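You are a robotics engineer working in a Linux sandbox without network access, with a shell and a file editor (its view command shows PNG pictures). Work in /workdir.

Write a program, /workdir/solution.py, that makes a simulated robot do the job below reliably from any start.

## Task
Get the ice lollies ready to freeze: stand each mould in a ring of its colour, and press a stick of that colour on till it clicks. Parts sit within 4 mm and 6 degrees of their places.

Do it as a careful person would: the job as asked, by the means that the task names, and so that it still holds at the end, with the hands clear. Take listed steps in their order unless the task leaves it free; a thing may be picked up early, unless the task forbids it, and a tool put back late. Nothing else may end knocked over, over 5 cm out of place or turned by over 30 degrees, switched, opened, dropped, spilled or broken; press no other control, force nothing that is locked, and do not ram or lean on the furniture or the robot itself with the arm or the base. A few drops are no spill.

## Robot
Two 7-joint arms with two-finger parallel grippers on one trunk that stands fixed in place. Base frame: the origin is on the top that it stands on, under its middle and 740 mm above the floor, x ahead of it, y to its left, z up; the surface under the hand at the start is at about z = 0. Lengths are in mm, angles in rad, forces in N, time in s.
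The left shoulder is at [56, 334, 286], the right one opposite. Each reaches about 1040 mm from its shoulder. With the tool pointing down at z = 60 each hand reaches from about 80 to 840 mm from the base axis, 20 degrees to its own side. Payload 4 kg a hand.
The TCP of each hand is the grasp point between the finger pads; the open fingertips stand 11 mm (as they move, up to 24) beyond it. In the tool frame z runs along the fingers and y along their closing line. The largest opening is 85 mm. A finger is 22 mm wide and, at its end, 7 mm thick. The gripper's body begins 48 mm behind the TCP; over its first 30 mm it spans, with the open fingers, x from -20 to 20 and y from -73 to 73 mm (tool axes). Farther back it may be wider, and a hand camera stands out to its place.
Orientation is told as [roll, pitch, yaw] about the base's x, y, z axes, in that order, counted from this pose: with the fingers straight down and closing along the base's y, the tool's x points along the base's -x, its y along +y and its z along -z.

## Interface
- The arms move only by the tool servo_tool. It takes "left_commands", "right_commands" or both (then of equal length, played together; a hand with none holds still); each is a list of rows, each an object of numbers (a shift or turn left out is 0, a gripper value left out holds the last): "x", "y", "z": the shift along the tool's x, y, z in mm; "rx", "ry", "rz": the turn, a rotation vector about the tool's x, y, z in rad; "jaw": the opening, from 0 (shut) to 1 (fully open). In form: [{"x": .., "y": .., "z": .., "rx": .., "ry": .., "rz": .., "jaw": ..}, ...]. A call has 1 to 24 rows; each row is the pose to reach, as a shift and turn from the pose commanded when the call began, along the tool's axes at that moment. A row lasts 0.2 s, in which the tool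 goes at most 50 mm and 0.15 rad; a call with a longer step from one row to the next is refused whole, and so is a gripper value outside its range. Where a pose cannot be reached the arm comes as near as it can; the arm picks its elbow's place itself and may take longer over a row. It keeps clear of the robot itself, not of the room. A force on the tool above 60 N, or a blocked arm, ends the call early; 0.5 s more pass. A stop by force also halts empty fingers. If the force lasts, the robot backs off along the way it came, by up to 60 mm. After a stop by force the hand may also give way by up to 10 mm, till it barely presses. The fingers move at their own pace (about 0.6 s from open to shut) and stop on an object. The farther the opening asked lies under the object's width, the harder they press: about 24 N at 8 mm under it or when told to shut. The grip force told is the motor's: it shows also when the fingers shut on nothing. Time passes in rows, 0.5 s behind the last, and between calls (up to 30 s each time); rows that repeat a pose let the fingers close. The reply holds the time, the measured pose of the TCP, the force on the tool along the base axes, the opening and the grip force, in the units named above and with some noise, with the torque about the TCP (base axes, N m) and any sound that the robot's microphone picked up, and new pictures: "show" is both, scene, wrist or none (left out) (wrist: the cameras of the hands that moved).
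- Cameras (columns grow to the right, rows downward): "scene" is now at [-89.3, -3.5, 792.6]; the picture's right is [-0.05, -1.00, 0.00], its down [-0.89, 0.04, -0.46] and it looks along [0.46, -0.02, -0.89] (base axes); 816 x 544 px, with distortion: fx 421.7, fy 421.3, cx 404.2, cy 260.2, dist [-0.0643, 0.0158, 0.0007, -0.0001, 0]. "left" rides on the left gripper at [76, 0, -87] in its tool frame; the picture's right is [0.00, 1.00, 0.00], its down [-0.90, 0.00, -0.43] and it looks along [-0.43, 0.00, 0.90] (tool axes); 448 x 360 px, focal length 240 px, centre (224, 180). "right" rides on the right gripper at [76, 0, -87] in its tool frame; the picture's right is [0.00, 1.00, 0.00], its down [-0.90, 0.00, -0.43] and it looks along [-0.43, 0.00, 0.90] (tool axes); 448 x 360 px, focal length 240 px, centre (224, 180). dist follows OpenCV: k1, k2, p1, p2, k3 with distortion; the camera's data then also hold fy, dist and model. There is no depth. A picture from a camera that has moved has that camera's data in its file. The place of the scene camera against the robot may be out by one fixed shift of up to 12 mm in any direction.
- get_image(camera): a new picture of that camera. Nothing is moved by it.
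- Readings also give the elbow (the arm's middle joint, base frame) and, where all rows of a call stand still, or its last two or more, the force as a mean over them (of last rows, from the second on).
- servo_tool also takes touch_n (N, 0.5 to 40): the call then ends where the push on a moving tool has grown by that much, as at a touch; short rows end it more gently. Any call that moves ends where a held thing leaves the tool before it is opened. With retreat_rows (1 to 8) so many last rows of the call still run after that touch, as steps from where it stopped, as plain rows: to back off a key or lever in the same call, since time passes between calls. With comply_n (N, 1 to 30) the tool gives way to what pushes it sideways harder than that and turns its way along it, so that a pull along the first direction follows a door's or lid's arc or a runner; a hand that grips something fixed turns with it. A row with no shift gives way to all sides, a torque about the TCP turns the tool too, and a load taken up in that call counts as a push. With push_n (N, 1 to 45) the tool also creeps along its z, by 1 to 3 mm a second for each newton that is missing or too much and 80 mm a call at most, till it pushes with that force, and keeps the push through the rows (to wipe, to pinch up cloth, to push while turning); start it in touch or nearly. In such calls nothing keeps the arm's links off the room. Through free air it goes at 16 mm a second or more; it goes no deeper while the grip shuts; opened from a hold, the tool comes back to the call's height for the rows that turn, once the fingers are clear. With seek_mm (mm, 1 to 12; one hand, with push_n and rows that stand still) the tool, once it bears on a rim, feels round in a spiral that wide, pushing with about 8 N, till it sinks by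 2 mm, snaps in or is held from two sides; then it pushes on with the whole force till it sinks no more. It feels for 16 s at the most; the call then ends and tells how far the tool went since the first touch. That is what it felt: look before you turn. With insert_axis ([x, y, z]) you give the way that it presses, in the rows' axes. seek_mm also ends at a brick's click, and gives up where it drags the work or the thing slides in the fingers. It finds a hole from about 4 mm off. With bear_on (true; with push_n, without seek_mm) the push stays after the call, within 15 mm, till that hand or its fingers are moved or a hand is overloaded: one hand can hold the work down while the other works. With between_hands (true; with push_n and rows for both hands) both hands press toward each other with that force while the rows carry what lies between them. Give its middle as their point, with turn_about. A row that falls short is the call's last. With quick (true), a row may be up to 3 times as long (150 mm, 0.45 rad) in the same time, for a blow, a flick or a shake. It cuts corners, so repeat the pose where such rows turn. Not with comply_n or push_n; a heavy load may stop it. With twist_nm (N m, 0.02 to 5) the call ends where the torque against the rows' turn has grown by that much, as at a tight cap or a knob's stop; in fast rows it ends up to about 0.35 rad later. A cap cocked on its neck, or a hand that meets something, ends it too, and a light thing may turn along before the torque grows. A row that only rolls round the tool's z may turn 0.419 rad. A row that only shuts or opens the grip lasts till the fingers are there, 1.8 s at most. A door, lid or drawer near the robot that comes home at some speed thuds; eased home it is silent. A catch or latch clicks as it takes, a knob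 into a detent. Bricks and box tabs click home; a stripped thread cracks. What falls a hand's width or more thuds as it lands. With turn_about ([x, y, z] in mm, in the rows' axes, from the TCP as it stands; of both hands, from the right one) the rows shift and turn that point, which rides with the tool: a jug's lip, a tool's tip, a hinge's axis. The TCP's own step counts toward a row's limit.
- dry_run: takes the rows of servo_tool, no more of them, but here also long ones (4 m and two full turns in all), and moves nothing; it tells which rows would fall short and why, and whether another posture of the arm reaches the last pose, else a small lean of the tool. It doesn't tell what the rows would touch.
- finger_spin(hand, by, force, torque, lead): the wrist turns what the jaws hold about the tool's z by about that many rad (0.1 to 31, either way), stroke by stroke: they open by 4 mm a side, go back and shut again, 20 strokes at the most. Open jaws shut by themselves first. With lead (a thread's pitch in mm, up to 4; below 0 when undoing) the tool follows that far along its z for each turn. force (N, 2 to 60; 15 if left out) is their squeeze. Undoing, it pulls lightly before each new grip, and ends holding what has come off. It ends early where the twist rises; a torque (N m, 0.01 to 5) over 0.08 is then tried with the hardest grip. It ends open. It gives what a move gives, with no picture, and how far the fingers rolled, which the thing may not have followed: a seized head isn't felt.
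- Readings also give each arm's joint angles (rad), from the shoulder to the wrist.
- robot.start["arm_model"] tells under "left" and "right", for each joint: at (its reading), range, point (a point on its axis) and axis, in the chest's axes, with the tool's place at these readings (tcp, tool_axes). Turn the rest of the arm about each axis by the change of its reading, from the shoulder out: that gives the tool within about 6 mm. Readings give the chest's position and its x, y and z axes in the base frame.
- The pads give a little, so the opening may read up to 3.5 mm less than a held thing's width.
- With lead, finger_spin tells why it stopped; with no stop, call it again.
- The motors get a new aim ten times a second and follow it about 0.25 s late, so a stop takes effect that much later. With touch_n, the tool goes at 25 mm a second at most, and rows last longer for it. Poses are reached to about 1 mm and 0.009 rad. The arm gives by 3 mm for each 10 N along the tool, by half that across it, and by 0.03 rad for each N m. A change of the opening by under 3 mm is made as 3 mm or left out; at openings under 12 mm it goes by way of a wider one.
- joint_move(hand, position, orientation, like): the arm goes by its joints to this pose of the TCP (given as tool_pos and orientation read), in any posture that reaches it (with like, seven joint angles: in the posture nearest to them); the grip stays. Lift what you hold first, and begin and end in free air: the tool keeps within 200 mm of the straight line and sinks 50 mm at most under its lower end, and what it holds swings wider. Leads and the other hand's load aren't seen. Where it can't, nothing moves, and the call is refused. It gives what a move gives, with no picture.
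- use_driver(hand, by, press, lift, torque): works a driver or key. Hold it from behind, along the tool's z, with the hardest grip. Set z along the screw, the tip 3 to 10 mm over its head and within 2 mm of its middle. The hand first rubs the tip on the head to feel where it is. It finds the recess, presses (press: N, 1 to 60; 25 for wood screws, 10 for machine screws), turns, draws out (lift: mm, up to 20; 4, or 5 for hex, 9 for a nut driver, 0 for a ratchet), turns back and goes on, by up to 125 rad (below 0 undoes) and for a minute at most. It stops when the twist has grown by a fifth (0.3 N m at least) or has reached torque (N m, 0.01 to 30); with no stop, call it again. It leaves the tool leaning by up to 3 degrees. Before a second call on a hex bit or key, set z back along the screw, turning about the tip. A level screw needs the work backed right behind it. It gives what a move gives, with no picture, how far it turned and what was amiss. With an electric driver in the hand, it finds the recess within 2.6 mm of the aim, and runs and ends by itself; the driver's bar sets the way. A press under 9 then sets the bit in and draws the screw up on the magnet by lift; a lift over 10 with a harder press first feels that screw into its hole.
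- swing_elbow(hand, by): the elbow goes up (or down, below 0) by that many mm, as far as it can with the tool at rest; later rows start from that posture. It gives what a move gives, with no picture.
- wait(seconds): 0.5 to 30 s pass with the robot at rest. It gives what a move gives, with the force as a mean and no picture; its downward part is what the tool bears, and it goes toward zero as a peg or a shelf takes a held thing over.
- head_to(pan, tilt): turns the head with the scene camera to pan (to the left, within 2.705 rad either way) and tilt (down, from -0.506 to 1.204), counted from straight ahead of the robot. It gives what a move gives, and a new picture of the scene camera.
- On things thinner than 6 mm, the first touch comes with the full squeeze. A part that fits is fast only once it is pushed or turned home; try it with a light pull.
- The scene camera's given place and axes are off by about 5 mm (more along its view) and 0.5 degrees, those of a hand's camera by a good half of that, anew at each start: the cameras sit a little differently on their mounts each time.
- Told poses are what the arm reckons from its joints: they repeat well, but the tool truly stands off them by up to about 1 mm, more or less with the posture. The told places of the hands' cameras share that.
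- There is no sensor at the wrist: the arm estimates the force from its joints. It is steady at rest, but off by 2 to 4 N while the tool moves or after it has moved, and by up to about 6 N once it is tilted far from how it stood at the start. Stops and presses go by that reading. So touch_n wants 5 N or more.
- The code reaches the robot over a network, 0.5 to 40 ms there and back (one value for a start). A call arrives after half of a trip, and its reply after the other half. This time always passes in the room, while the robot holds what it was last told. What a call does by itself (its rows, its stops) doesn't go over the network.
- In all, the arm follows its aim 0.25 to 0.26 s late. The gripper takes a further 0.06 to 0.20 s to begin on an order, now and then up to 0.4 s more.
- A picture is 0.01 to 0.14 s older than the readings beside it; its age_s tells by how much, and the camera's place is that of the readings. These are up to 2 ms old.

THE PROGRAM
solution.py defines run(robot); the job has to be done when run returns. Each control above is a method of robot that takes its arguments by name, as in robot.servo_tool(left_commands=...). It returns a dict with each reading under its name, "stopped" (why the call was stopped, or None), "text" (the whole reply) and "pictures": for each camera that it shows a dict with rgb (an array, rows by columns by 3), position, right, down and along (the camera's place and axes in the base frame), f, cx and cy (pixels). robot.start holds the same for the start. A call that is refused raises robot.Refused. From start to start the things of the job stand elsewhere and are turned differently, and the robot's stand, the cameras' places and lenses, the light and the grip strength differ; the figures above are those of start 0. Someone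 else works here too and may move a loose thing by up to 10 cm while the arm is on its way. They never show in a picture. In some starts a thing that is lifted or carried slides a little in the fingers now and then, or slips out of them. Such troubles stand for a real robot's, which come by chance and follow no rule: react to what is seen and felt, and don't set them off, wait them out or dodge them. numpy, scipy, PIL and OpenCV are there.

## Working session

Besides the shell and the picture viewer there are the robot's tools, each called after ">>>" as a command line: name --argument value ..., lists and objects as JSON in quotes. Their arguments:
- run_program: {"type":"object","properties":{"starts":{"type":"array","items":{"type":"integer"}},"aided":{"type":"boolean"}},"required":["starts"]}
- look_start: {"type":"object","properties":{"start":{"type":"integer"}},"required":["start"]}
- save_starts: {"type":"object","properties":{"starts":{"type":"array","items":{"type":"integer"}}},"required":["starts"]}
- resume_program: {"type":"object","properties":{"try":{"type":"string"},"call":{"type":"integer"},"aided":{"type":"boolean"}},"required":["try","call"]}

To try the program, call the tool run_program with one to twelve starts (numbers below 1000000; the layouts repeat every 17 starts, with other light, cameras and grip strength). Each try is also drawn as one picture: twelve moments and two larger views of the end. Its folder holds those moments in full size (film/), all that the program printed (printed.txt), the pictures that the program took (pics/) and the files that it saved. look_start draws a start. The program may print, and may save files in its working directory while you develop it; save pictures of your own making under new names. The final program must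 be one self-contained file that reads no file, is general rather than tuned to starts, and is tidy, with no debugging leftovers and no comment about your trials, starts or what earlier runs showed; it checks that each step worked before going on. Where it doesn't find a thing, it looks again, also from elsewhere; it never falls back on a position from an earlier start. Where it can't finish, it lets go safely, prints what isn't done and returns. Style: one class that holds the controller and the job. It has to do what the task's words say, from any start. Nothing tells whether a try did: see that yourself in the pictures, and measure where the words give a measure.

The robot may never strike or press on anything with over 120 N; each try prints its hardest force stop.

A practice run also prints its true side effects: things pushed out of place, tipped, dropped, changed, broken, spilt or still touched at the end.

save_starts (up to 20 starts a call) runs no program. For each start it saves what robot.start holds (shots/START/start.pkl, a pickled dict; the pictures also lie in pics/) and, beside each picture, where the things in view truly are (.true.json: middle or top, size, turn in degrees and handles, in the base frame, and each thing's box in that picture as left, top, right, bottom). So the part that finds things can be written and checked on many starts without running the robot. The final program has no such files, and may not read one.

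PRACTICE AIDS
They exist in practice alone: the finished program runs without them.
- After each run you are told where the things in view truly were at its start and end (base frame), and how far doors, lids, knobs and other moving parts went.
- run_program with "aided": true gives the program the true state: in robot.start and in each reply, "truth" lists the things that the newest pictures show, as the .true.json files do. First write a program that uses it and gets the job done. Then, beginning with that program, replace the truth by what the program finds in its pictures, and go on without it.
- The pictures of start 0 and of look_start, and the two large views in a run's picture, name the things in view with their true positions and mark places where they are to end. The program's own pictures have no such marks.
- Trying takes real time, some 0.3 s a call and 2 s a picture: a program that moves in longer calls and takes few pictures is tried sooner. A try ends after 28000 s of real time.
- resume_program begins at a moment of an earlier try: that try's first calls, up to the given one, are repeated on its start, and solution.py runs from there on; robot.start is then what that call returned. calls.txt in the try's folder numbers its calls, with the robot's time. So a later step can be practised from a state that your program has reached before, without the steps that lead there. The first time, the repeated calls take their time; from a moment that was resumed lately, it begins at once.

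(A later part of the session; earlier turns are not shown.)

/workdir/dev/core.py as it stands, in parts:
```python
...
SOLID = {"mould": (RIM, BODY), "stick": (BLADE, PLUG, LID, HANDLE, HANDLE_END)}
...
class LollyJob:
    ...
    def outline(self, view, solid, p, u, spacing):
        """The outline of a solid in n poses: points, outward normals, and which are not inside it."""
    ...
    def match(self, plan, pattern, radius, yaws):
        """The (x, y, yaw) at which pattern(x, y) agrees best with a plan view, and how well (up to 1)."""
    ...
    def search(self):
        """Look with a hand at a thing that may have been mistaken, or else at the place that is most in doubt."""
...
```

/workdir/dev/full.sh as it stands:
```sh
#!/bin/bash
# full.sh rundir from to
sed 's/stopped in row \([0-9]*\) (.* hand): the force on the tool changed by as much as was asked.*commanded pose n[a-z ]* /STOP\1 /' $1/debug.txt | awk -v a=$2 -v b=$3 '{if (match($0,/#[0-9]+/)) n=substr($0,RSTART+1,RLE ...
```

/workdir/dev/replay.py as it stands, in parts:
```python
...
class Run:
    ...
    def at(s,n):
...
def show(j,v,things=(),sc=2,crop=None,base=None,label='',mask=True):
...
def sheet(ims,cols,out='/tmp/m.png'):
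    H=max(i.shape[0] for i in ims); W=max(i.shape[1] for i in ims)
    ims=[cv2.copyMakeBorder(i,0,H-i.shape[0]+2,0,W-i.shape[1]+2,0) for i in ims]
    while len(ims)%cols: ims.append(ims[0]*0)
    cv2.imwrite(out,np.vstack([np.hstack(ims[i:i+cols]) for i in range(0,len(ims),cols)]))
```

```bash
cd /workdir; dev/full.sh runs/019_start126 96 215 | cut -c1-190 | grep -v "reads"
```

```text
    #96 t232 servo_tool r {} p[334.4 -147.0 244.3] F[1.1 -1.2 0.0] gap 70.3/0  ['heard: thud']
    #97 t234 servo_tool r {} p[334.4 -147.0 244.3] F[1.2 -1.1 -0.1] gap 28.3/0  
deliver: the purple mould is not in the fingers
== #97 t234 inspect 
  #99 right NEW purple mould p[322 -243 70] u[-0.09 -0.99 0.09] q0.77 g1.3 f0 ERR [-0.1 2.1 1.6] -2deg
  #103 sorted 3 views at [435 -167 3] in 4.4 s
== #103 t248 take 
  pick right rim b0 gap 58 roll 0.00 cl 4.0 cost 2.4 green mould p[237 85 80] u[-0.00 -0.00 1.00] q0.84 g0.9 f0 ERR [-0.9 1.1 0.1] 0deg
    #104 t255 servo_tool r {} p[435.0 -53.4 214.8] F[0.7 1.9 -0.9] gap 58.5/0  
take: the left arm has no place to rest
== #104 t255 take 
  pick right rim b15 gap 58 roll 0.00 cl 6.2 cost 4.0 orange mould p[482 231 80] u[-0.00 -0.00 1.00] q0.92 g2.1 f0 ERR [-0.0 -0.9 0.1] 0deg
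    #105 t258 servo_tool r {} p[435.0 -53.4 214.8] F[0.6 1.8 -0.9] gap 58.5/0  
take: the left arm has no place to rest
== #105 t258 take 
  pick left rim b-15 gap 58 roll 0.00 cl 2.7 cost 5.7 green mould p[208 -215 80] u[-0.00 0.00 1.00] q0.83 g1.6 f0 ERR [-1.2 1.4 0.2] 0deg
    #106 t261 servo_tool l {} p[336.7 -109.8 215.2] F[-1.3 1.6 -1.5] gap 58.5/0  
  #109 aim green mould p[208 -215 80] u[-0.00 0.00 1.00] q0.94 g1.0 f1 ERR [-0.5 0.7 0.2] 0deg holderERR [-1.0 2.6] -0.3
  #112 aim green mould p[209 -216 80] u[-0.00 -0.00 1.00] q0.94 g0.6 f1 ERR [-0.0 -0.0 0.2] 0deg holderERR [-1.0 2.6] -0.3
    #114 t275 servo_tool l {'touch_n': 6.0} p[207.7 -215.5 78.6] F[-1.7 1.2 1.2] gap 58.5/0  
    #115 t276 servo_tool l {} p[207.7 -215.5 78.8] F[-1.7 1.1 1.5] gap 38.4/22  
== #116 t278 deliver 
  #118 aim ring 0 cost 4.1 goal[508.9 -139.7 85.0] seat[0.0 0.0 0.0]  standERR [0.7 -0.5] 0.2 held ERR [-0.8 -0.6 -0.0] 0deg
  #121 aim ring 0 cost 4.1 goal[508.9 -139.8 85.0] seat[0.0 0.0 0.0]  standERR [0.7 -0.6] 0.2 held ERR [-0.2 -0.4 -0.6] -1deg
    #123 t287 servo_tool l {'touch_n': 6.0} p[509.0 -140.0 83.5] F[-1.9 2.5 -0.9] gap 38.4/22 STOP17 
    #124 t289 servo_tool l {'touch_n': 8.0} p[508.8 -140.2 83.4] F[-0.7 0.5 -1.2] gap 38.4/22 STOP3 
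    #125 t290 servo_tool l {} p[508.8 -140.2 83.4] F[-0.6 0.3 -1.5] gap 58.5/0  
== #129 t292 take 
  pick left rim b0 gap 58 roll 0.00 cl 5.3 cost 4.2 orange mould p[154 -109 80] u[-0.00 -0.00 1.00] q0.94 g1.5 f0 ERR [-0.9 1.1 0.2] 0deg
    #130 t296 servo_tool l {} p[508.7 -139.4 155.1] F[-2.7 1.8 -2.0] gap 58.5/0  
  #132 aim orange mould p[155 -110 80] u[-0.00 -0.00 1.00] q0.94 g1.0 f1 ERR [-0.3 0.3 0.2] 0deg holderERR [-1.0 2.6] -0.4
  #135 aim orange mould p[155 -110 80] u[-0.00 -0.00 1.00] q0.95 g0.6 f1 ERR [0.2 -0.3 0.2] 0deg holderERR [-1.0 2.6] -0.4
    #137 t306 servo_tool l {'touch_n': 6.0} p[155.3 -110.1 79.1] F[-2.3 -0.7 -0.1] gap 58.5/0  
    #138 t307 servo_tool l {} p[155.3 -110.1 79.2] F[-2.1 -0.5 0.2] gap 38.1/20  
== #139 t309 deliver 
  #141 aim ring 2 cost 4.6 goal[369.8 -125.6 85.0] seat[0.0 0.0 0.0]  standERR [0.9 -0.5] 0.2 held ERR [0.8 0.5 -0.0] -1deg
  #144 aim ring 2 cost 4.6 goal[369.8 -125.7 85.0] seat[0.0 0.0 0.0]  standERR [0.8 -0.6] 0.1 held ERR [0.1 0.3 0.3] -1deg
    #146 t319 servo_tool l {'touch_n': 6.0} p[369.7 -125.6 83.9] F[-2.9 -0.2 0.3] gap 37.5/20 STOP16 
    #147 t320 servo_tool l {'touch_n': 8.0} p[370.1 -126.1 83.6] F[-2.1 1.3 -0.2] gap 37.5/20 STOP3 
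    #148 t321 servo_tool l {} p[370.1 -126.1 83.6] F[-2.2 1.0 -1.1] gap 57.7/0  
== #152 t324 take 
  pick right rim b-30 gap 58 roll -0.25 cl 1.5 cost 18.0 purple mould p[318 -244 70] u[-0.18 -0.98 0.06] q0.90 g0.5 f0 ERR [-0.6 -0.2 2.1] -1deg
    #153 t328 servo_tool r {} p[345.1 -461.5 485.3] F[1.4 -0.5 -1.5] gap 58.5/0  
  #155 aim purple mould p[318 -244 70] u[-0.18 -0.98 0.06] q0.88 g0.5 f1 ERR [-0.6 0.0 2.3] -0deg holderERR [-1.0 2.6] -0.3
  #158 aim purple mould p[319 -244 70] u[-0.18 -0.98 0.06] q0.86 g0.5 f1 ERR [-0.2 0.3 2.3] -0deg holderERR [-1.0 2.6] -0.3
    #160 t338 servo_tool r {'touch_n': 6.0} p[319.7 -250.8 76.0] F[1.4 -0.1 -0.5] gap 58.5/0  
    #161 t339 servo_tool r {} p[319.9 -250.7 76.9] F[1.7 0.0 1.3] gap 38.9/22  
== #162 t341 deliver 
    #167 joint_move REFUSED it found no way there; nothing moved right [362.2 -187.6 242.2] [-1.92 -0.46 -2.43 1.73 0.16 1.33 0.99]
  #170 aim ring 5 cost 6.6 goal[362.1 -193.9 85.0] seat[0.0 0.0 0.0]  standERR [0.4 0.8] 0.2 held ERR [0.4 25.0 -8.2] -37deg
  #173 aim ring 5 cost 6.6 goal[362.0 -193.8 85.0] seat[0.0 0.0 0.0]  standERR [0.2 0.9] 0.1 held ERR [-0.1 25.2 -8.0] -37deg
    #175 t367 servo_tool r {'touch_n': 6.0} p[361.4 -186.8 84.3] F[2.8 0.7 -0.4] gap 38.9/22  
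    #176 t369 servo_tool r {} p[361.4 -186.8 84.2] F[2.7 0.8 -0.5] gap 57.7/0  
== #180 t372 inspect 
  #189 sorted 3 views at [436 -167 3] in 5.4 s
== #189 t395 search 
  #191 right NEW purple mould p[268 -250 20] u[-0.97 0.24 0.11] q0.88 g1.6 f0 ERR [0.3 3.0 -1.3] -1deg
== #192 t404 take 
  pick left rim b-30 gap 58 roll -0.00 cl 1.3 cost 13.5 purple mould p[268 -249 20] u[-0.96 0.27 0.09] q0.93 g1.6 f0 ERR [-0.1 1.9 -0.2] 0deg
    #193 t409 servo_tool l {} p[337.1 -110.4 214.9] F[-1.3 1.1 -1.8] gap 57.7/0  
  #196 aim purple mould p[267 -251 20] u[-0.96 0.26 0.08] q0.93 g1.1 f1 ERR [-0.2 0.5 -0.0] 0deg holderERR [-0.3 1.9] -0.1
  #199 aim purple mould p[267 -251 20] u[-0.96 0.26 0.08] q0.90 g0.7 f1 ERR [-0.1 0.1 0.0] 1deg holderERR [-0.3 1.9] -0.1
    #201 t428 servo_tool l {'touch_n': 6.0} p[261.0 -249.4 27.0] F[-1.9 1.7 -1.0] gap 57.7/0  
    #202 t430 servo_tool l {} p[261.0 -249.4 27.0] F[-2.3 1.6 -1.1] gap 38.9/24  
== #203 t432 deliver 
  #207 aim ring 5 cost 7.4 goal[362.9 -195.0 85.0] seat[0.0 0.0 0.0]  standERR [1.1 -0.4] 0.2 held ERR [0.2 -0.1 0.8] -1deg
  INJECT over [np.float64(10.0), np.float64(1.0), 10, -0.15]
    #209 t445 servo_tool l {} p[371.2 -187.9 252.4] F[-1.1 2.8 -0.8] gap 70.8/0  ['heard: thud']
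    #210 t447 servo_tool l {} p[371.2 -187.9 252.3] F[-1.0 2.7 -0.7] gap 28.3/0  
deliver: the purple mould is not in the fingers
== #210 t447 inspect 
  #212 left NEW purple mould p[241 -176 20] u[-0.58 -0.81 0.09] q0.75 g1.3 f0 ERR [1.7 -0.4 -0.3] -0deg
```

```bash
cd /workdir; python3 - <<'E'
import glob,re
for d in sorted(glob.glob('runs/0[01]*')):
    try: L=open(d+'/debug.txt').read().splitlines()
    except: continue
    kind=None;seen=False
    for l in L:
        m=re.match(r'\s+pick (\w+) (\w+) b(-?\d+).* (mould|stick) p',l)
        if m: kind=m.group(4); desc=m.group(2)+' b'+m.group(3); seen=False
        m=re.search(r'held ERR \[(.*?)\] (-?\d+)deg',l)
        if m and kind=='mould' and not seen:
            e=[float(x) for x in m.group(1).split()]
            if abs(int(m.group(2)))>=4 or max(map(abs,e))>3: print(d,desc,l.split()[0],e,m.group(2)); seen=True
E
grep -l "does not go into its ring" runs/*/debug.txt
```

```text
runs/011_start3 rim b0 #55 [0.6, -0.9, 3.5] -1
runs/011_start8 rim b0 #30 [-0.6, -0.0, 5.3] 0
runs/012_start1 rim b-15 #52 [0.2, 0.6, 16.3] -1
runs/012_start10 rim b0 #33 [-0.8, 0.6, 6.2] -1
runs/012_start13 rim b0 #52 [-1.8, -0.7, 17.0] 0
runs/013_start28 rim b45 #165 [-0.7, -4.0, -2.8] -7
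runs/017_start112 rim b0 #89 [0.3, 0.3, 3.8] 0
runs/017_start115 rim b45 #189 [0.0, -1.0, 3.2] -1
runs/018_start111 rim b0 #37 [-0.2, -0.7, 4.4] 0
runs/018_start111 rim b0 #85 [-0.1, -0.6, 4.1] -1
runs/018_start112 rim b0 #108 [0.0, 0.8, 4.5] -1
runs/018_start118 rim b0 #29 [-0.1, -0.4, 4.6] 0
runs/018_start118 rim b-45 #239 [1.1, -0.4, 3.2] -4
runs/019_start122 rim b-45 #214 [0.9, 9.9, 4.4] -16
runs/019_start123 rim b-45 #276 [-1.1, 0.0, 3.6] -3
runs/019_start126 rim b-30 #170 [0.4, 25.0, -8.2] -37
runs/019_start127 rim b0 #73 [3.2, -3.5, 0.8] -3
runs/019_start128 rim b0 #34 [-0.6, 0.6, 4.5] -1
runs/019_start128 rim b-30 #166 [1.8, 6.5, -5.5] -6
runs/013_start28/debug.txt
runs/019_start122/debug.txt
runs/019_start127/debug.txt
```

```bash
cd /workdir; cat src/60_move.py; sed -n 1,200p src/00_head.py
```

```text
    # ------------------------------------------------------------------ motion

    def command(self, control, **arguments):
        try:
            self.state = getattr(self.robot, control)(**arguments)
        except self.robot.Refused as refusal:
            raise RuntimeError(f"{control} was refused: {refusal}") from refusal
        self.clicks += any(line.startswith("heard") and ("snap" in line or "click" in line)
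                           for line in self.state["text"].splitlines())

    def move(self, hand, p, R, step=35.0, **options):
        """Go straight towards a pose in rows of about step mm; returns how far from it the tool ends."""
        here, frame = self.pose(hand)
        change = np.append((p - here) @ frame, Rotation.from_matrix(frame.T @ R).as_rotvec())
        count = min(int(max(np.linalg.norm(change[:3]) / step, np.linalg.norm(change[3:]) / 0.12)) + 1, 23)
        rows = [dict(zip(("x", "y", "z", "rx", "ry", "rz"), (change * min(k / count, 1)).tolist()))
                for k in range(1, count + 2)]
        self.command("servo_tool", **{hand + "_commands": rows}, **options)
        return np.linalg.norm(self.pose(hand)[0] - p)

    def go(self, hand, p, R):
        """Go straight to a pose through free air."""
        if self.move(hand, p, R) > 5:
            raise RuntimeError(f"the {hand} hand fell short of its pose")

    def feel(self, hand, p, R):
        """Go slowly towards a pose until the tool bears on something; returns how far above it it stops."""
        for force in (6.0, 8.0, 8.0):
            before = self.pose(hand)[0][2]
            self.move(hand, p, R, step=5.0, touch_n=force)
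            height = self.pose(hand)[0][2]
            if not self.state["stopped"] or height - p[2] < 2 or before - height < 2:
                break
        return height - p[2]

    def set_jaws(self, hand, gap):
        self.command("servo_tool", **{hand + "_commands": [{"jaw": gap / FULL_OPENING}] * 3})

    def rise(self, hand):
        """Go straight up until the hand and its load are above everything on the table."""
        p, R = self.pose(hand)
        balls = self.carried_balls(self.gap(hand), self.grip_of(hand))
        lowest = (p[2] + balls[:, :3] @ R[2] - balls[:, 3] - self.margin(balls[:, 3])).min()
        if lowest < TRAVEL_FLOOR - 3:
            self.move(hand, p + (TRAVEL_FLOOR + 3 - lowest) * self.away(R), R)

    def grip_of(self, hand):
        return self.load.grip if self.load and self.load.hand == hand else None

    def hop(self, hand, goal, splits=4):
        """One straight joint move, split until the tool's path is nearly straight too."""
        start = self.joints(hand)
        p, R, points, _ = self.forward(self.arms[hand], np.linspace(start, goal, 9))
        bulge = np.linalg.norm(p - np.linspace(p[0], p[-1], 9), axis=1).max()
        if not splits or (bulge < 120 and p[:, 2].min() > p[[0, -1], 2].min() - 30):
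            try:
                self.command("joint_move", hand=hand, position=p[-1].tolist(), like=goal.tolist(),
                             orientation=Rotation.from_matrix(R[-1] @ TOOL_DOWN).as_euler("xyz").tolist())
            except RuntimeError:
                if splits < 2:
                    raise
            else:
                self.check_load()
                reached = self.joints(hand)
                astray = np.linalg.norm(self.forward(self.arms[hand], reached[None])[2][0] - points[-1], axis=1)
                if self.state["stopped"] or astray.max() > 80 or np.abs(reached - goal).max() > 1.2:
                    raise RuntimeError(f"the {hand} arm did not get to its posture")
                return
        self.hop(hand, (start + goal) / 2, splits - 1)
        self.hop(hand, goal, splits - 1)

    def travel(self, visit):
        """Bring an arm along its route to the top of a visit, once the other arm is out of the way."""
        hand, balls = visit.hand, self.carried_balls(visit.gap, self.grip_of(visit.hand))
        legs = list(zip([self.joints(hand)] + visit.stops, visit.stops))
        postures = np.vstack([np.linspace(a, b, int(np.abs(b - a).max() / 0.15) + 2) for a, b in legs] + [visit.path])
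        centres, radii = self.body(hand, postures, balls)
        swept = centres.reshape(-1, 3), np.tile(radii, len(postures))
        if self.apart(*self.arm_balls(OTHER[hand]), *swept) < 1:
            self.park(OTHER[hand], swept)
        for a, b in legs:
            if np.abs(b - a).max() > 0.01:
                self.hop(hand, b)

    def park(self, hand, swept=None):
        """Rest an arm high beside its shoulder, out of the head's view and clear of swept balls."""
        arm, start = self.arms[hand], self.joints(hand)
        signs, others = np.sign(arm.axes.sum(1)), self.arm_balls(OTHER[hand])
        bearing, lean = self.grid(np.radians(np.arange(-20, 161, 15)), (-0.15, -0.35, -0.55))
        zero = np.zeros(len(lean))
        rests = signs * np.column_stack([bearing * np.sign(arm.points[0, 1]), lean, zero, zero + 1.45, zero,
                                         zero + 1.6, zero + np.clip(start[6] * signs[6], -2.5, 2.5)])
        balls = self.hand_balls(self.gap(hand))
        clearance = self.arm_clearance(hand, rests, balls, TRAVEL_FLOOR, others=others)
        if swept is not None:
            clearance = np.minimum(clearance, self.apart(*self.body(hand, rests, balls), *swept))
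        cost = 3 * np.abs(bearing - 0.5) - 2 * lean + self.crowding(clearance)
        for k in [k for k in np.argsort(cost) if clearance[k] > 0.6][:6]:
            stops = self.route(hand, start, rests[k], balls, others=others)
            if stops is not None:
                for a, b in zip([start] + stops, stops):
                    if np.abs(b - a).max() > 0.1:
                        self.hop(hand, b)
                return
        raise RuntimeError(f"the {hand} arm has no place to rest")

    def park_both(self):
        for hand in HANDS:
            self.attempt(self.park, hand)

    def hover(self, hands, spot, height, yaws=np.arange(12) * np.pi / 6, tilts=(0.0, 0.3, -0.3, 0.6)):
        """Bring one of the hands to a height over a spot, with its camera looking at it; returns the hand."""
        yaw, tilt = self.grid(yaws, tilts)
        R = self.turn(yaw[:, None] * UP) @ self.turn(tilt[:, None] * [0, 1, 0]) @ TOOL_DOWN
        p = np.array([spot[0], spot[1], STAND_SIZE[2]]) - (height - STAND_SIZE[2]) * R[:, :, 2]
        visits = self.cheapest(self.visits(hand, p, R, 15 * np.abs(tilt - tilts[0]), self.joints(hand), self.gap(hand),
                                           lift=0) for hand in hands)
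        visit = self.first_reachable(visits)
        if visit is None:
            raise RuntimeError("no hand can look at the spot")
        self.travel(visit)
        return visit.hand

    def facing(self, hand):
        """The yaw of a hand, as hover counts it."""
        closing = self.pose(hand)[1][:, 1]
        return np.arctan2(-closing[0], closing[1])
"""Stand six ice-lolly moulds in the rings of their colours and click a stick onto each.

Lengths are in mm and angles in rad, in the robot's base frame. Moulds and sticks are solids
of revolution, told by a point p and an axis u. A mould's point is the middle of its mouth,
a stick's the middle of the underside of its lid, and u points up when they are in place.
A step that does not work raises RuntimeError; the job then looks again and plans anew.
"""
import contextlib
import heapq
import itertools
from types import SimpleNamespace

import cv2
import numpy as np
from scipy.ndimage import map_coordinates
from scipy.spatial.transform import Rotation

UP = np.array([0.0, 0.0, 1.0])
TOOL_DOWN = np.diag([-1.0, 1.0, -1.0])
HANDS = ("left", "right")
OTHER = {"left": "right", "right": "left"}
KINDS = ("mould", "stick")
COLOURS = ("green", "purple", "orange")

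# Solids are stacks of frusta: (from, to, radius at from, radius at to) along the axis.
RIM, BODY, JUICE = (-8.0, 0.0, 19.5, 19.5), (-80.0, -8.0, 12.0, 16.3), (-78.0, -13.0, 11.0, 15.0)
BLADE, PLUG, LID = (-59.0, -7.0, 3.3, 3.3), (-7.0, 0.0, 12.6, 13.7), (0.0, 5.0, 22.0, 23.2)
HANDLE, HANDLE_END = (5.0, 31.0, 6.9, 6.9), (31.0, 36.3, 6.9, 5.2)
RING = (0.0, 0.0, 28.0, 28.0)
SOLID = {"mould": (RIM, BODY), "stick": (BLADE, PLUG, LID, HANDLE, HANDLE_END)}
# The parts whose colour shows: of any thing, and of one that stands upright on or in something.
COLOURED = {"mould": (RIM, JUICE), "stick": SOLID["stick"]}
COLOURED_TOP = {"mould": (RIM,), "stick": (PLUG, LID, HANDLE, HANDLE_END)}
LYING_SLOPE = {"mould": 0.104, "stick": 0.0}
# How things rest: kind, slope of the axis, height of the point over the table, over the stand and over
# the holder, and how unusual that is. A lying stick rests on its lid's edge, and on neither end or on one.
RESTS = (("stick", np.pi / 2, (None, 64.0, 68.0), -0.06),
         ("mould", np.pi / 2, (80.0, 85.0, 140.0), 0.0),
         ("stick", 0.0, (23.0, 73.0, 83.0), 0.0),
         ("stick", 0.32, (22.0, 72.0, 82.0), 0.04),
         ("stick", -0.48, (22.5, 72.5, 82.5), 0.04),
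         ("mould", LYING_SLOPE["mould"], (20.2, 70.2, 80.2), 0.06),
         ("stick", np.pi / 2, (None, 90.0, None), 0.06),
         ("stick", -np.pi / 2, (37.0, None, 97.0), 0.08),
         ("mould", -np.pi / 2, (0.01, None, None), 0.12))

RING_PLACES = np.array([(x, y) for y in (-35.0, 35.0) for x in (-70.0, 0.0, 70.0)])
STAND_SIZE = np.array([220.0, 144.0, 50.0])
SEAT_HEIGHT = 85.0
HOLDER_SIZE = np.array([200.0, 130.0, 60.0])
LEAFLET_WIDTH, LEAFLET_LENGTH, LEAFLET_LEAN = 420.0, 305.0, 0.52

# The parts that can be gripped. A thing held by any but the first has to be laid down and taken again.
PARTS = {"mould": ("rim", "body"), "stick": ("handle", "blade", "lid")}
GRIP_WIDTH = {"rim": 39.0, "body": 30.0, "handle": 14.0, "blade": 7.0, "lid": 5.0}
# For each part: the opening, how far behind the fingertips the axis or the lid's edge lies, and a cost.
UPRIGHT_GRIPS = {"rim": ((58.0, 20.0, 0), (49.0, 20.0, 8)), "handle": ((36.0, 12.0, 0), (24.0, 8.0, 8))}
LYING_GRIPS = {"rim": ((58.0, 10.0, 0), (49.0, 8.0, 8)), "handle": UPRIGHT_GRIPS["handle"],
               "body": ((50.0, 8.0, 0), (40.0, 6.0, 8)), "blade": ((24.0, 9.0, 0), (16.0, 6.0, 8)),
               "lid": ((20.0, 8.0, 12), (13.0, 5.0, 18))}
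# Costs of the angles, in degrees, between the fingers and the axis; below 0 the camera is on the low side.
UPRIGHT_TILTS = {0: 0, -15: 2, 15: 2, -30: 4, 30: 4, -45: 7, 45: 7}
CROSSWISE_TILTS = {-85: 0, 85: 0, -110: 1, 110: 1, -65: 3, 65: 3, -135: 4, 135: 4}
LYING_TILTS = {"rim": {-45: 0, 45: 0, -30: 1, 30: 1, -60: 3, 60: 3, -75: 8, 75: 8, -90: 12, 90: 12},
               "handle": {-45: 0, -30: 1, -60: 4, 45: 7, 60: 8, -72: 8, 72: 11, -85: 12, 85: 14},
               "body": CROSSWISE_TILTS, "blade": CROSSWISE_TILTS, "lid": {-90: 0, 90: 0}}
REGRIP_COST = 26.0
SHOVE = 40.0
FULL_OPENING, RELEASE_OPENING = 85.0, 58.0

# The arms travel above everything on the table, and come straight down by LIFT to work.
TRAVEL_FLOOR, LIFT = 125.0, 150.0
# Clearances count in comfortable margins; this share of one is the least that is accepted.
TIGHT = 0.35
# A shift by REACH_UNIT counts like a turn by one rad. In these units, routes keep an agility of AGILE.
REACH_UNIT, AGILE = 300.0, 0.1

# Things are looked for in this area before the robot, and in plan views that are made of these cells.
WORK_MIDDLE, WORK_SIZE = np.array([410.0, 0.0]), np.array([1000.0, 1400.0])
PLAN_ORIGIN, PLAN_STEP, PLAN_CELLS = np.array([-200.0, -900.0]), 5.0, (270, 360)
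VOXEL, VOXELS = 4.0, (90, 90, 40)


class LollyJob:
    """The controller and the job."""
```

```bash
cd /workdir; cat > /tmp/a.py <<'E'
import pickle,numpy as np
np.set_printoptions(precision=2,suppress=True,linewidth=200)
for d,a,b in (('019_start122',202,214),('019_start126',160,170)):
    L=pickle.load(open(f'runs/{d}/log.pkl','rb'))
    h='left' if d.endswith('122') else 'right'
    for n,name,k,r in L[a:b+1]:
        if 'refused' in r: print(n,name,'REFUSED'); continue
        if name=='get_image': print(n,name); continue
        print(n,name,len(k.get(h+'_commands',[])),'t%.1f'%r['t'],np.array(r[h+'_tool_pos']),np.array(r[h+'_orientation']),r[h+'_finger_gap'],r[h+'_grasp_force'],np.array(r[h+'_ft_force']),r.get('stopped'),[l for l in r['text'].splitlines() if l.startswith('heard')])
E
python3 /tmp/a.py; python3 - <<'E'
import glob,re
n=0
for d in sorted(glob.glob('/workdir/runs/0[01]*')):
    try: L=open(d+'/debug.txt').read().splitlines()
    except: continue
    cur=None
    for l in L:
        m=re.match(r'\s+pick (\w+) (\w+) b(-?\d+) gap \d+ roll (\S+).* mould p\[.*?\] u\[(.*?)\]',l)
        if re.match(r'\s+pick ',l): cur=None
        if m and float(m.group(5).split()[2])<0.9: cur=[d[14:],m.group(2),m.group(3),m.group(4),m.group(5)]
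        if cur and 'REFUSED' in l: cur.append('REFUSED')
        m=re.search(r'held ERR \[(.*?)\] (-?\d+)deg',l)
        if m and cur: print(*cur,'|',m.group(1),m.group(2)); cur=None
E
```

```text
202 servo_tool 11 t347.1 [402.2 305.1  29.9] [0.   0.71 1.56] 58.5 0.0 [-1.5  2.7  2.4] None []
203 servo_tool 3 t348.7 [402.3 305.1  30. ] [0.   0.71 1.56] 38.4 32.6 [-1.3  2.6  2.8] None []
204 servo_tool 6 t350.4 [402.5 305.3 179.8] [-0.    0.72  1.56] 38.4 32.4 [-0.4  3.1  0. ] None []
205 joint_move 0 t353.2 [402.4 305.6 179.7] [-0.    0.72  1.56] 38.4 32.7 [-0.2  2.5  0.2] None []
206 joint_move 0 t355.7 [402.4 305.7 179.7] [-0.    0.72  1.56] 38.4 32.2 [-0.2  2.4  0.2] None []
207 joint_move REFUSED
208 joint_move 0 t357.9 [441.8 303.6 320. ] [-0.33 -0.06  1.07] 38.4 32.9 [-0.2  1.2  1.3] None []
209 joint_move 0 t360.6 [458.  188.5 387.8] [ 0.   -0.78  0.55] 38.4 32.3 [0.9 0.4 1.7] None []
210 joint_move 0 t362.3 [443.3 213.5 343.2] [ 0.01 -0.79  1.14] 38.4 32.4 [ 1.  -2.9  1.1] None []
211 joint_move 0 t363.7 [406.1 278.  417.8] [ 0.   -0.79  1.11] 38.4 32.5 [ 0.  -3.2  0.8] None []
212 joint_move 0 t368.0 [262.4 330.6 265.2] [-0.   -0.78  0.85] 38.4 32.5 [-0.1 -3.   1.8] None []
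213 joint_move 0 t371.7 [257.1 -24.7 239.5] [ 0.   -0.78  0.53] 38.4 32.7 [ 0.3 -0.3  1.3] None []
214 get_image
160 servo_tool 12 t337.9 [ 319.7 -250.8   76. ] [-0.42  0.94 -2.12] 58.5 0.1 [ 1.4 -0.1 -0.5] None []
161 servo_tool 3 t339.4 [ 319.9 -250.7   76.9] [-0.42  0.94 -2.12] 38.9 22.4 [1.7 0.  1.3] None []
162 servo_tool 6 t341.2 [ 356.7 -258.5  226.6] [-0.43  0.94 -2.12] 38.9 21.8 [ 0.1 -0.5 -3.7] None []
163 joint_move 0 t344.2 [ 356.7 -258.4  226.4] [-0.43  0.95 -2.12] 38.9 22.5 [ 0.3 -0.3 -3.2] None []
164 joint_move 0 t347.1 [ 356.7 -258.4  226.4] [-0.43  0.95 -2.12] 38.9 22.1 [ 0.4 -0.3 -3.2] None []
165 joint_move 0 t351.8 [ 356.7 -258.4  226.4] [-0.43  0.95 -2.12] 38.9 22.3 [ 0.3 -0.4 -3.3] None []
166 joint_move 0 t353.8 [ 356.7 -258.2  226.3] [-0.43  0.94 -2.12] 38.9 22.2 [ 0.5 -0.5 -2.5] None []
167 joint_move REFUSED
168 joint_move 0 t356.3 [ 363.6 -244.5  308.7] [ 0.07  0.27 -1.66] 38.9 22.1 [ 1.1  0.2 -0.9] None []
169 joint_move 0 t358.9 [ 362.3 -187.7  242. ] [ 0.   -0.52 -1.57] 38.9 22.3 [ 0.7 -1.2  0.6] None []
170 get_image
011_start5 rim -60 0.00 0.98 0.14 0.13 REFUSED REFUSED | -0.0 -1.3 1.2 -1
013_start22 rim -60 -0.00 0.28 0.96 0.09 | -0.1 -0.6 1.1 -1
013_start22 rim 75 -0.00 -0.27 0.96 0.10 | -1.2 -0.6 0.0 -1
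013_start28 rim 45 -0.00 -0.15 0.98 0.09 | -0.7 -4.0 -2.8 -7
013_start28 rim -45 0.00 -0.96 -0.26 0.10 | 0.3 -1.6 -0.2 -2
015_start22 rim -60 0.00 -0.50 -0.86 0.07 | -1.1 0.6 2.6 -2
015_start22 rim 45 -0.00 0.70 -0.71 0.09 | 0.6 1.0 -0.2 -1
015_start28 rim 45 0.00 0.43 -0.89 0.10 | -0.4 0.6 1.6 -1
015_start28 rim 60 0.00 0.73 -0.67 0.14 REFUSED | 0.1 -1.0 0.8 -1
016_start101 rim 45 0.00 0.33 0.94 0.11 | -0.1 0.1 -0.6 -1
016_start108 rim 45 -0.00 -0.54 0.84 0.09 REFUSED | 0.3 -0.4 -0.2 0
017_start109 rim -45 0.00 0.68 -0.73 0.09 | -0.4 0.4 1.5 -1
017_start111 rim 45 0.00 -0.98 0.19 0.08 | -0.2 -0.6 0.9 -2
017_start112 rim 45 0.00 0.84 -0.53 0.07 | 0.3 1.0 1.7 -1
017_start112 rim 45 -0.00 0.20 -0.98 0.06 | 0.5 1.0 2.0 -2
017_start115 rim 45 0.00 0.70 -0.71 0.09 | -0.3 -1.0 2.3 -1
017_start116 rim 45 0.00 0.30 0.95 0.08 | -0.9 -1.0 0.8 -1
018_start118 rim -60 0.00 -0.96 0.28 0.08 | -0.6 -1.2 1.5 -2
018_start118 rim -45 0.00 0.00 -0.99 0.11 REFUSED | 1.1 -0.4 3.2 -4
018_start118 rim 60 0.00 -0.42 0.90 0.10 | 0.1 0.9 1.1 -1
019_start122 rim -45 0.00 0.00 1.00 0.09 REFUSED | 0.9 9.9 4.4 -16
019_start122 rim -45 -0.00 0.00 -1.00 0.09 REFUSED | 1.7 -0.2 2.1 -1
019_start122 rim 45 -0.00 -0.88 0.46 0.11 | 0.8 0.2 1.2 -2
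019_start122 rim 45 0.00 -0.76 0.64 0.10 | 0.9 -0.9 0.5 -2
019_start123 rim -45 -0.00 0.74 -0.66 0.09 | -1.1 0.0 3.6 -3
019_start123 rim -75 -0.00 1.00 -0.04 0.04 | -1.2 -0.7 0.4 -2
019_start125 rim 60 0.00 0.98 -0.16 0.08 | -0.0 0.3 0.8 -1
019_start126 rim -30 -0.25 -0.18 -0.98 0.06 REFUSED | 0.4 25.0 -8.2 -37
019_start126 rim -30 -0.00 -0.96 0.27 0.09 | 0.2 -0.1 0.8 -1
019_start126 rim -45 0.00 0.01 -0.99 0.14 | 0.2 -1.9 0.6 -3
019_start126 rim -45 0.00 0.01 -0.99 0.14 | 1.0 -1.0 0.4 -3
019_start127 rim 60 0.00 0.59 -0.80 0.09 | 0.3 1.2 -0.4 -2
019_start128 rim -30 -0.32 -0.35 0.58 0.74 | 1.8 6.5 -5.5 -6
019_start129 rim 45 0.00 0.50 -0.86 0.08 | 0.1 -0.3 1.5 -1
019_start129 rim 45 -0.00 1.00 0.00 0.08 | 0.1 2.6 0.8 -1
```

```bash
cd /workdir; cat src/30_things.py | sed -n 1,140p; cat > /tmp/a.py <<'E'
import sys; sys.path.insert(0,'dev')
from replay import *
ims=[]
for d,ns in (('019_start122',(214,217,224,162,165)),('019_start126',(170,173,207,118)),('013_start28',(165,)),('019_start128',(166,)),('019_start129',None)):
    try: r=Run(d)
    except Exception as e: print(d,e); continue
    if ns is None: ns=[n for n in r.views if r.R[n].get('load',{}).get('kind')=='mould' and r.R[n]['load']['u'][0]>0.5][:2]
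    for n in ns:
        j,v,T=r.at(n); t=j.load.thing
        o=j.outline(v,SOLID['mould'],t.p,t.u,2.)
        ims.append(show(j,v,[o[0][o[2]]],sc=1,label=f'{d} {n}',mask=False))
sheet(ims,4)
E
python3 /tmp/a.py
```

```text
    # ------------------------------------------------------------------ moulds and sticks

    def mark_known(self, view, but=()):
        """Mask what cannot be a loose thing: the robot, the leaflet, the rings and what is in them or in hand."""
        masks = {name: np.zeros(view.shape, np.uint8) for name in (*COLOURS, "leaflet")}
        slack = 4.0 if view.camera == "scene" else 2.0
        for thing in self.things:
            if not self.is_loose(thing) and not any(thing is other for other in but):
                self.paint_solid(view, masks[thing.colour], SOLID[thing.kind], thing.p, thing.u, slack)
        view.covered = np.any(list(masks.values()), axis=0) | view.robot
        if self.leaflet is not None:
            self.paint_box(view, masks["leaflet"], self.leaflet_box())
        for centre, colour in zip(self.ring_centres(self.stand), self.ring_colours):
            self.paint_solid(view, masks[colour], (RING,), centre, UP, slack)
        view.hidden, view.backdrop, view.unexplained = {}, {}, {}
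        for colour in COLOURS:
            shows, known = view.maps[colour], masks[colour] > 0
            view.hidden[colour] = ((view.covered | (view.maps["coloured"] > 0.6)) & (shows < 0.3)).astype(np.float32)
            view.backdrop[colour] = (known | (masks["leaflet"] * shows > 0.3)).astype(np.float32)
            view.hidden["pale " + colour], view.backdrop["pale " + colour] = view.hidden[colour], view.backdrop[colour]
            view.unexplained[colour] = (((shows > 0.55) | (view.maps["pale " + colour] > 0.8))
                                        & ~known & ~view.covered & (masks["leaflet"] == 0))

    @staticmethod
    def appearance(kind, colour, u, head_on=False):
        """The colour map in which a thing with axis u shows best, and its parts that show there."""
        if u[2] > 0.95 or (head_on and kind == "mould"):
            return colour, COLOURED_TOP[kind]
        return ("pale " if kind == "mould" else "") + colour, COLOURED[kind]

    def freedom(self, u, leaning):
        """How far a resting thing's point and axis may be from a guess, as a covariance."""
        if leaning:
            return self.variances([8.0] * 3, [0.25] * 3)
        level = np.cross(UP, u)
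        swing, rock = np.append(np.zeros(3), 0.2 * level), np.append(np.zeros(3), 0.03 * np.cross(u, level))
        return self.variances(8.0, 8.0, 0.3, [0.004] * 3) + np.outer(swing, swing) + np.outer(rock, rock)

    def fit_solid(self, views, colour, solid, p, u, covariance, reach):
        """The point, axis, covariance, quality and share in sight of a solid that is fitted to views."""
        pose, covariance, support = self.fit(
            lambda x: [self.solid_outline(view, colour, solid, x[:3], x[3:]) for view in views],
            np.append(p, u), covariance, reach)
        p, u = pose[:3], self.unit(pose[3:])
        steps, sights = np.hstack([self.contrast(view, colour, solid, p, u) for view in views])
        return SimpleNamespace(p=p, u=u, covariance=covariance, sight=sights.mean(), view=views[-1],
                               quality=(support + np.average(steps, weights=sights + 1e-6)) / 2,
                               grain=1 / self.scale(views[-1], p) / len(views))

    def refit(self, views, thing, reach=8.0):
        """A copy of a resting thing, fitted to views."""
        head_on = any(self.unit(view.eye - thing.p) @ thing.u > 0.6 and self.scale(view, thing.p) > 0.9
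                      for view in views)
        fitted = self.fit_solid(views, *self.appearance(thing.kind, thing.colour, thing.u, head_on), thing.p, thing.u,
                                self.freedom(thing.u, thing.leaning), reach)
        return SimpleNamespace(**vars(fitted), kind=thing.kind, colour=thing.colour, leaning=thing.leaning)

    def update(self, thing, fitted):
        """Join what was known of a thing with a new fit of it."""
        old = thing.covariance + self.variances([0.4] * 3, [0.004] * 3)
        pose, covariance = self.merge(np.append(thing.p, thing.u), old,
                                      np.append(fitted.p, fitted.u), fitted.covariance)
        vars(thing).update(vars(fitted), p=pose[:3], u=self.unit(pose[3:]), covariance=covariance,
                           grain=min(thing.grain, fitted.grain))

    def silhouette(self, view, thing, margin):
        mask = np.zeros(view.shape, np.uint8)
        self.paint_solid(view, mask, SOLID[thing.kind], thing.p, thing.u, margin)
        return mask > 0

    def merit(self, view, thing, blob):
        """How good an account a fitted thing gives of a blob of colour."""
        shape = self.silhouette(view, thing, -0.5 * thing.grain) & (view.hidden[thing.colour] == 0)
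        filled = np.minimum(view.maps["pale " + thing.colour][shape] / 0.5, 1).sum() / (shape.sum() + 1)
        return thing.quality * min(thing.sight / 0.75, 1) + 0.3 * shape[blob].mean() + 0.25 * filled

    def guess(self, view, colour, blob):
        """The resting mould or stick that best explains a blob of colour, or None."""
        pixels = np.argwhere(blob)[:, ::-1].astype(float)
        middle = self.on_plane(view, pixels.mean(0), 30.0)[0]
        scale = self.scale(view, middle)
        if (len(pixels) < 130 * scale ** 2 or self.unit(view.eye - middle)[2] < 0.55
                or not self.in_work_area(middle, -60)):
            return None
        hull = cv2.fillConvexPoly(np.zeros(view.shape, np.uint8), cv2.convexHull(pixels.astype(np.int32)), 1)

        def core(mask, depth):
            depths = cv2.distanceTransform(mask.astype(np.uint8), cv2.DIST_L2, 3)
            return np.argwhere(depths > min(depth, 0.7 * depths.max()))[:, ::-1].astype(float)

        guesses = []
        for kind, slope, heights, unusual in RESTS:
            if not self.at_large(kind, colour):
                continue
            axes = self.heading(np.arange(40 if abs(slope) < 1.5 else 1) * np.pi / 20, slope)
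            if kind == "stick":
                station, seeds = 0.0, core(blob, min(3.5 * scale, 6.0) - 0.5)
            else:
                station, seeds = (-40.0, core(hull, 9 * scale)) if len(axes) > 1 else (0.0, core(hull, 0.0))
            spacing = max(3.5 if len(axes) > 1 else 2.0, np.sqrt(len(seeds) * len(axes) / 4000) / scale)
            for floor, height in zip((0.0, STAND_SIZE[2], HOLDER_SIZE[2]), heights):
                places = self.on_plane(view, seeds, (height or 0.0) + station * axes[0, 2])
                places = places[np.unique(np.round(places[:, :2] / spacing), axis=0, return_index=True)[1]]
                places = places[self.floor_under(places) == floor]
                if height is None or not len(places):
                    continue
                u = np.tile(axes, (len(places), 1))
                p = np.repeat(places, len(axes), 0) - station * u
                step, sight = self.contrast(view, *self.appearance(kind, colour, u[0]), p, u, 6.0)
                best = (step * np.minimum(sight / 0.6, 1)).argmax()
                if step[best] > 0.25:
                    rough = SimpleNamespace(kind=kind, colour=colour, p=p[best], u=u[best], leaning=False)
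                    thing = self.refit([view], rough, 6.0)
                    guesses.append((self.merit(view, thing, blob) - unusual - 0.06 * (floor > 0), thing))
        guesses.sort(key=lambda guess: -guess[0])
        if guesses and guesses[0][1].quality < 0.8 and scale > 0.7:
            for _, rough in guesses[:3]:
                thing = self.refit([view], SimpleNamespace(**{**vars(rough), "leaning": True}))
                guesses.append((self.merit(view, thing, blob) - 0.15, thing))
        best = max(guesses, key=lambda guess: guess[0], default=(0, None))[1]
        return best if best and best.quality * min(best.sight / 0.75, 1) > 0.68 else None

    def explain(self, view, thing):
        view.unexplained[thing.colour] &= ~self.silhouette(view, thing, 3.0)

    def detect(self, view):
        """The moulds and sticks that account for the colour still unexplained in a view."""
        found, bridge = [], 2 * round(3 * view.focal[0] / view.eye[2]) + 1
        for colour in COLOURS:
            untried = np.ones(view.shape, bool)
            for _ in range(3):
                pending = (view.unexplained[colour] & untried).astype(np.uint8)
                joined = cv2.morphologyEx(pending, cv2.MORPH_CLOSE, np.ones((bridge, bridge)))
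                _, labels, stats, _ = cv2.connectedComponentsWithStats(joined)
                areas = stats[1:, cv2.CC_STAT_AREA]
                for label in np.argsort(-areas)[:np.count_nonzero(areas > 25)] + 1:
                    blob = (labels == label) & view.unexplained[colour]
                    thing = self.guess(view, colour, blob) if blob.sum() > 20 else None
                    if thing is None or any(np.linalg.norm(thing.p - other.p) < 20 for other in found):
```

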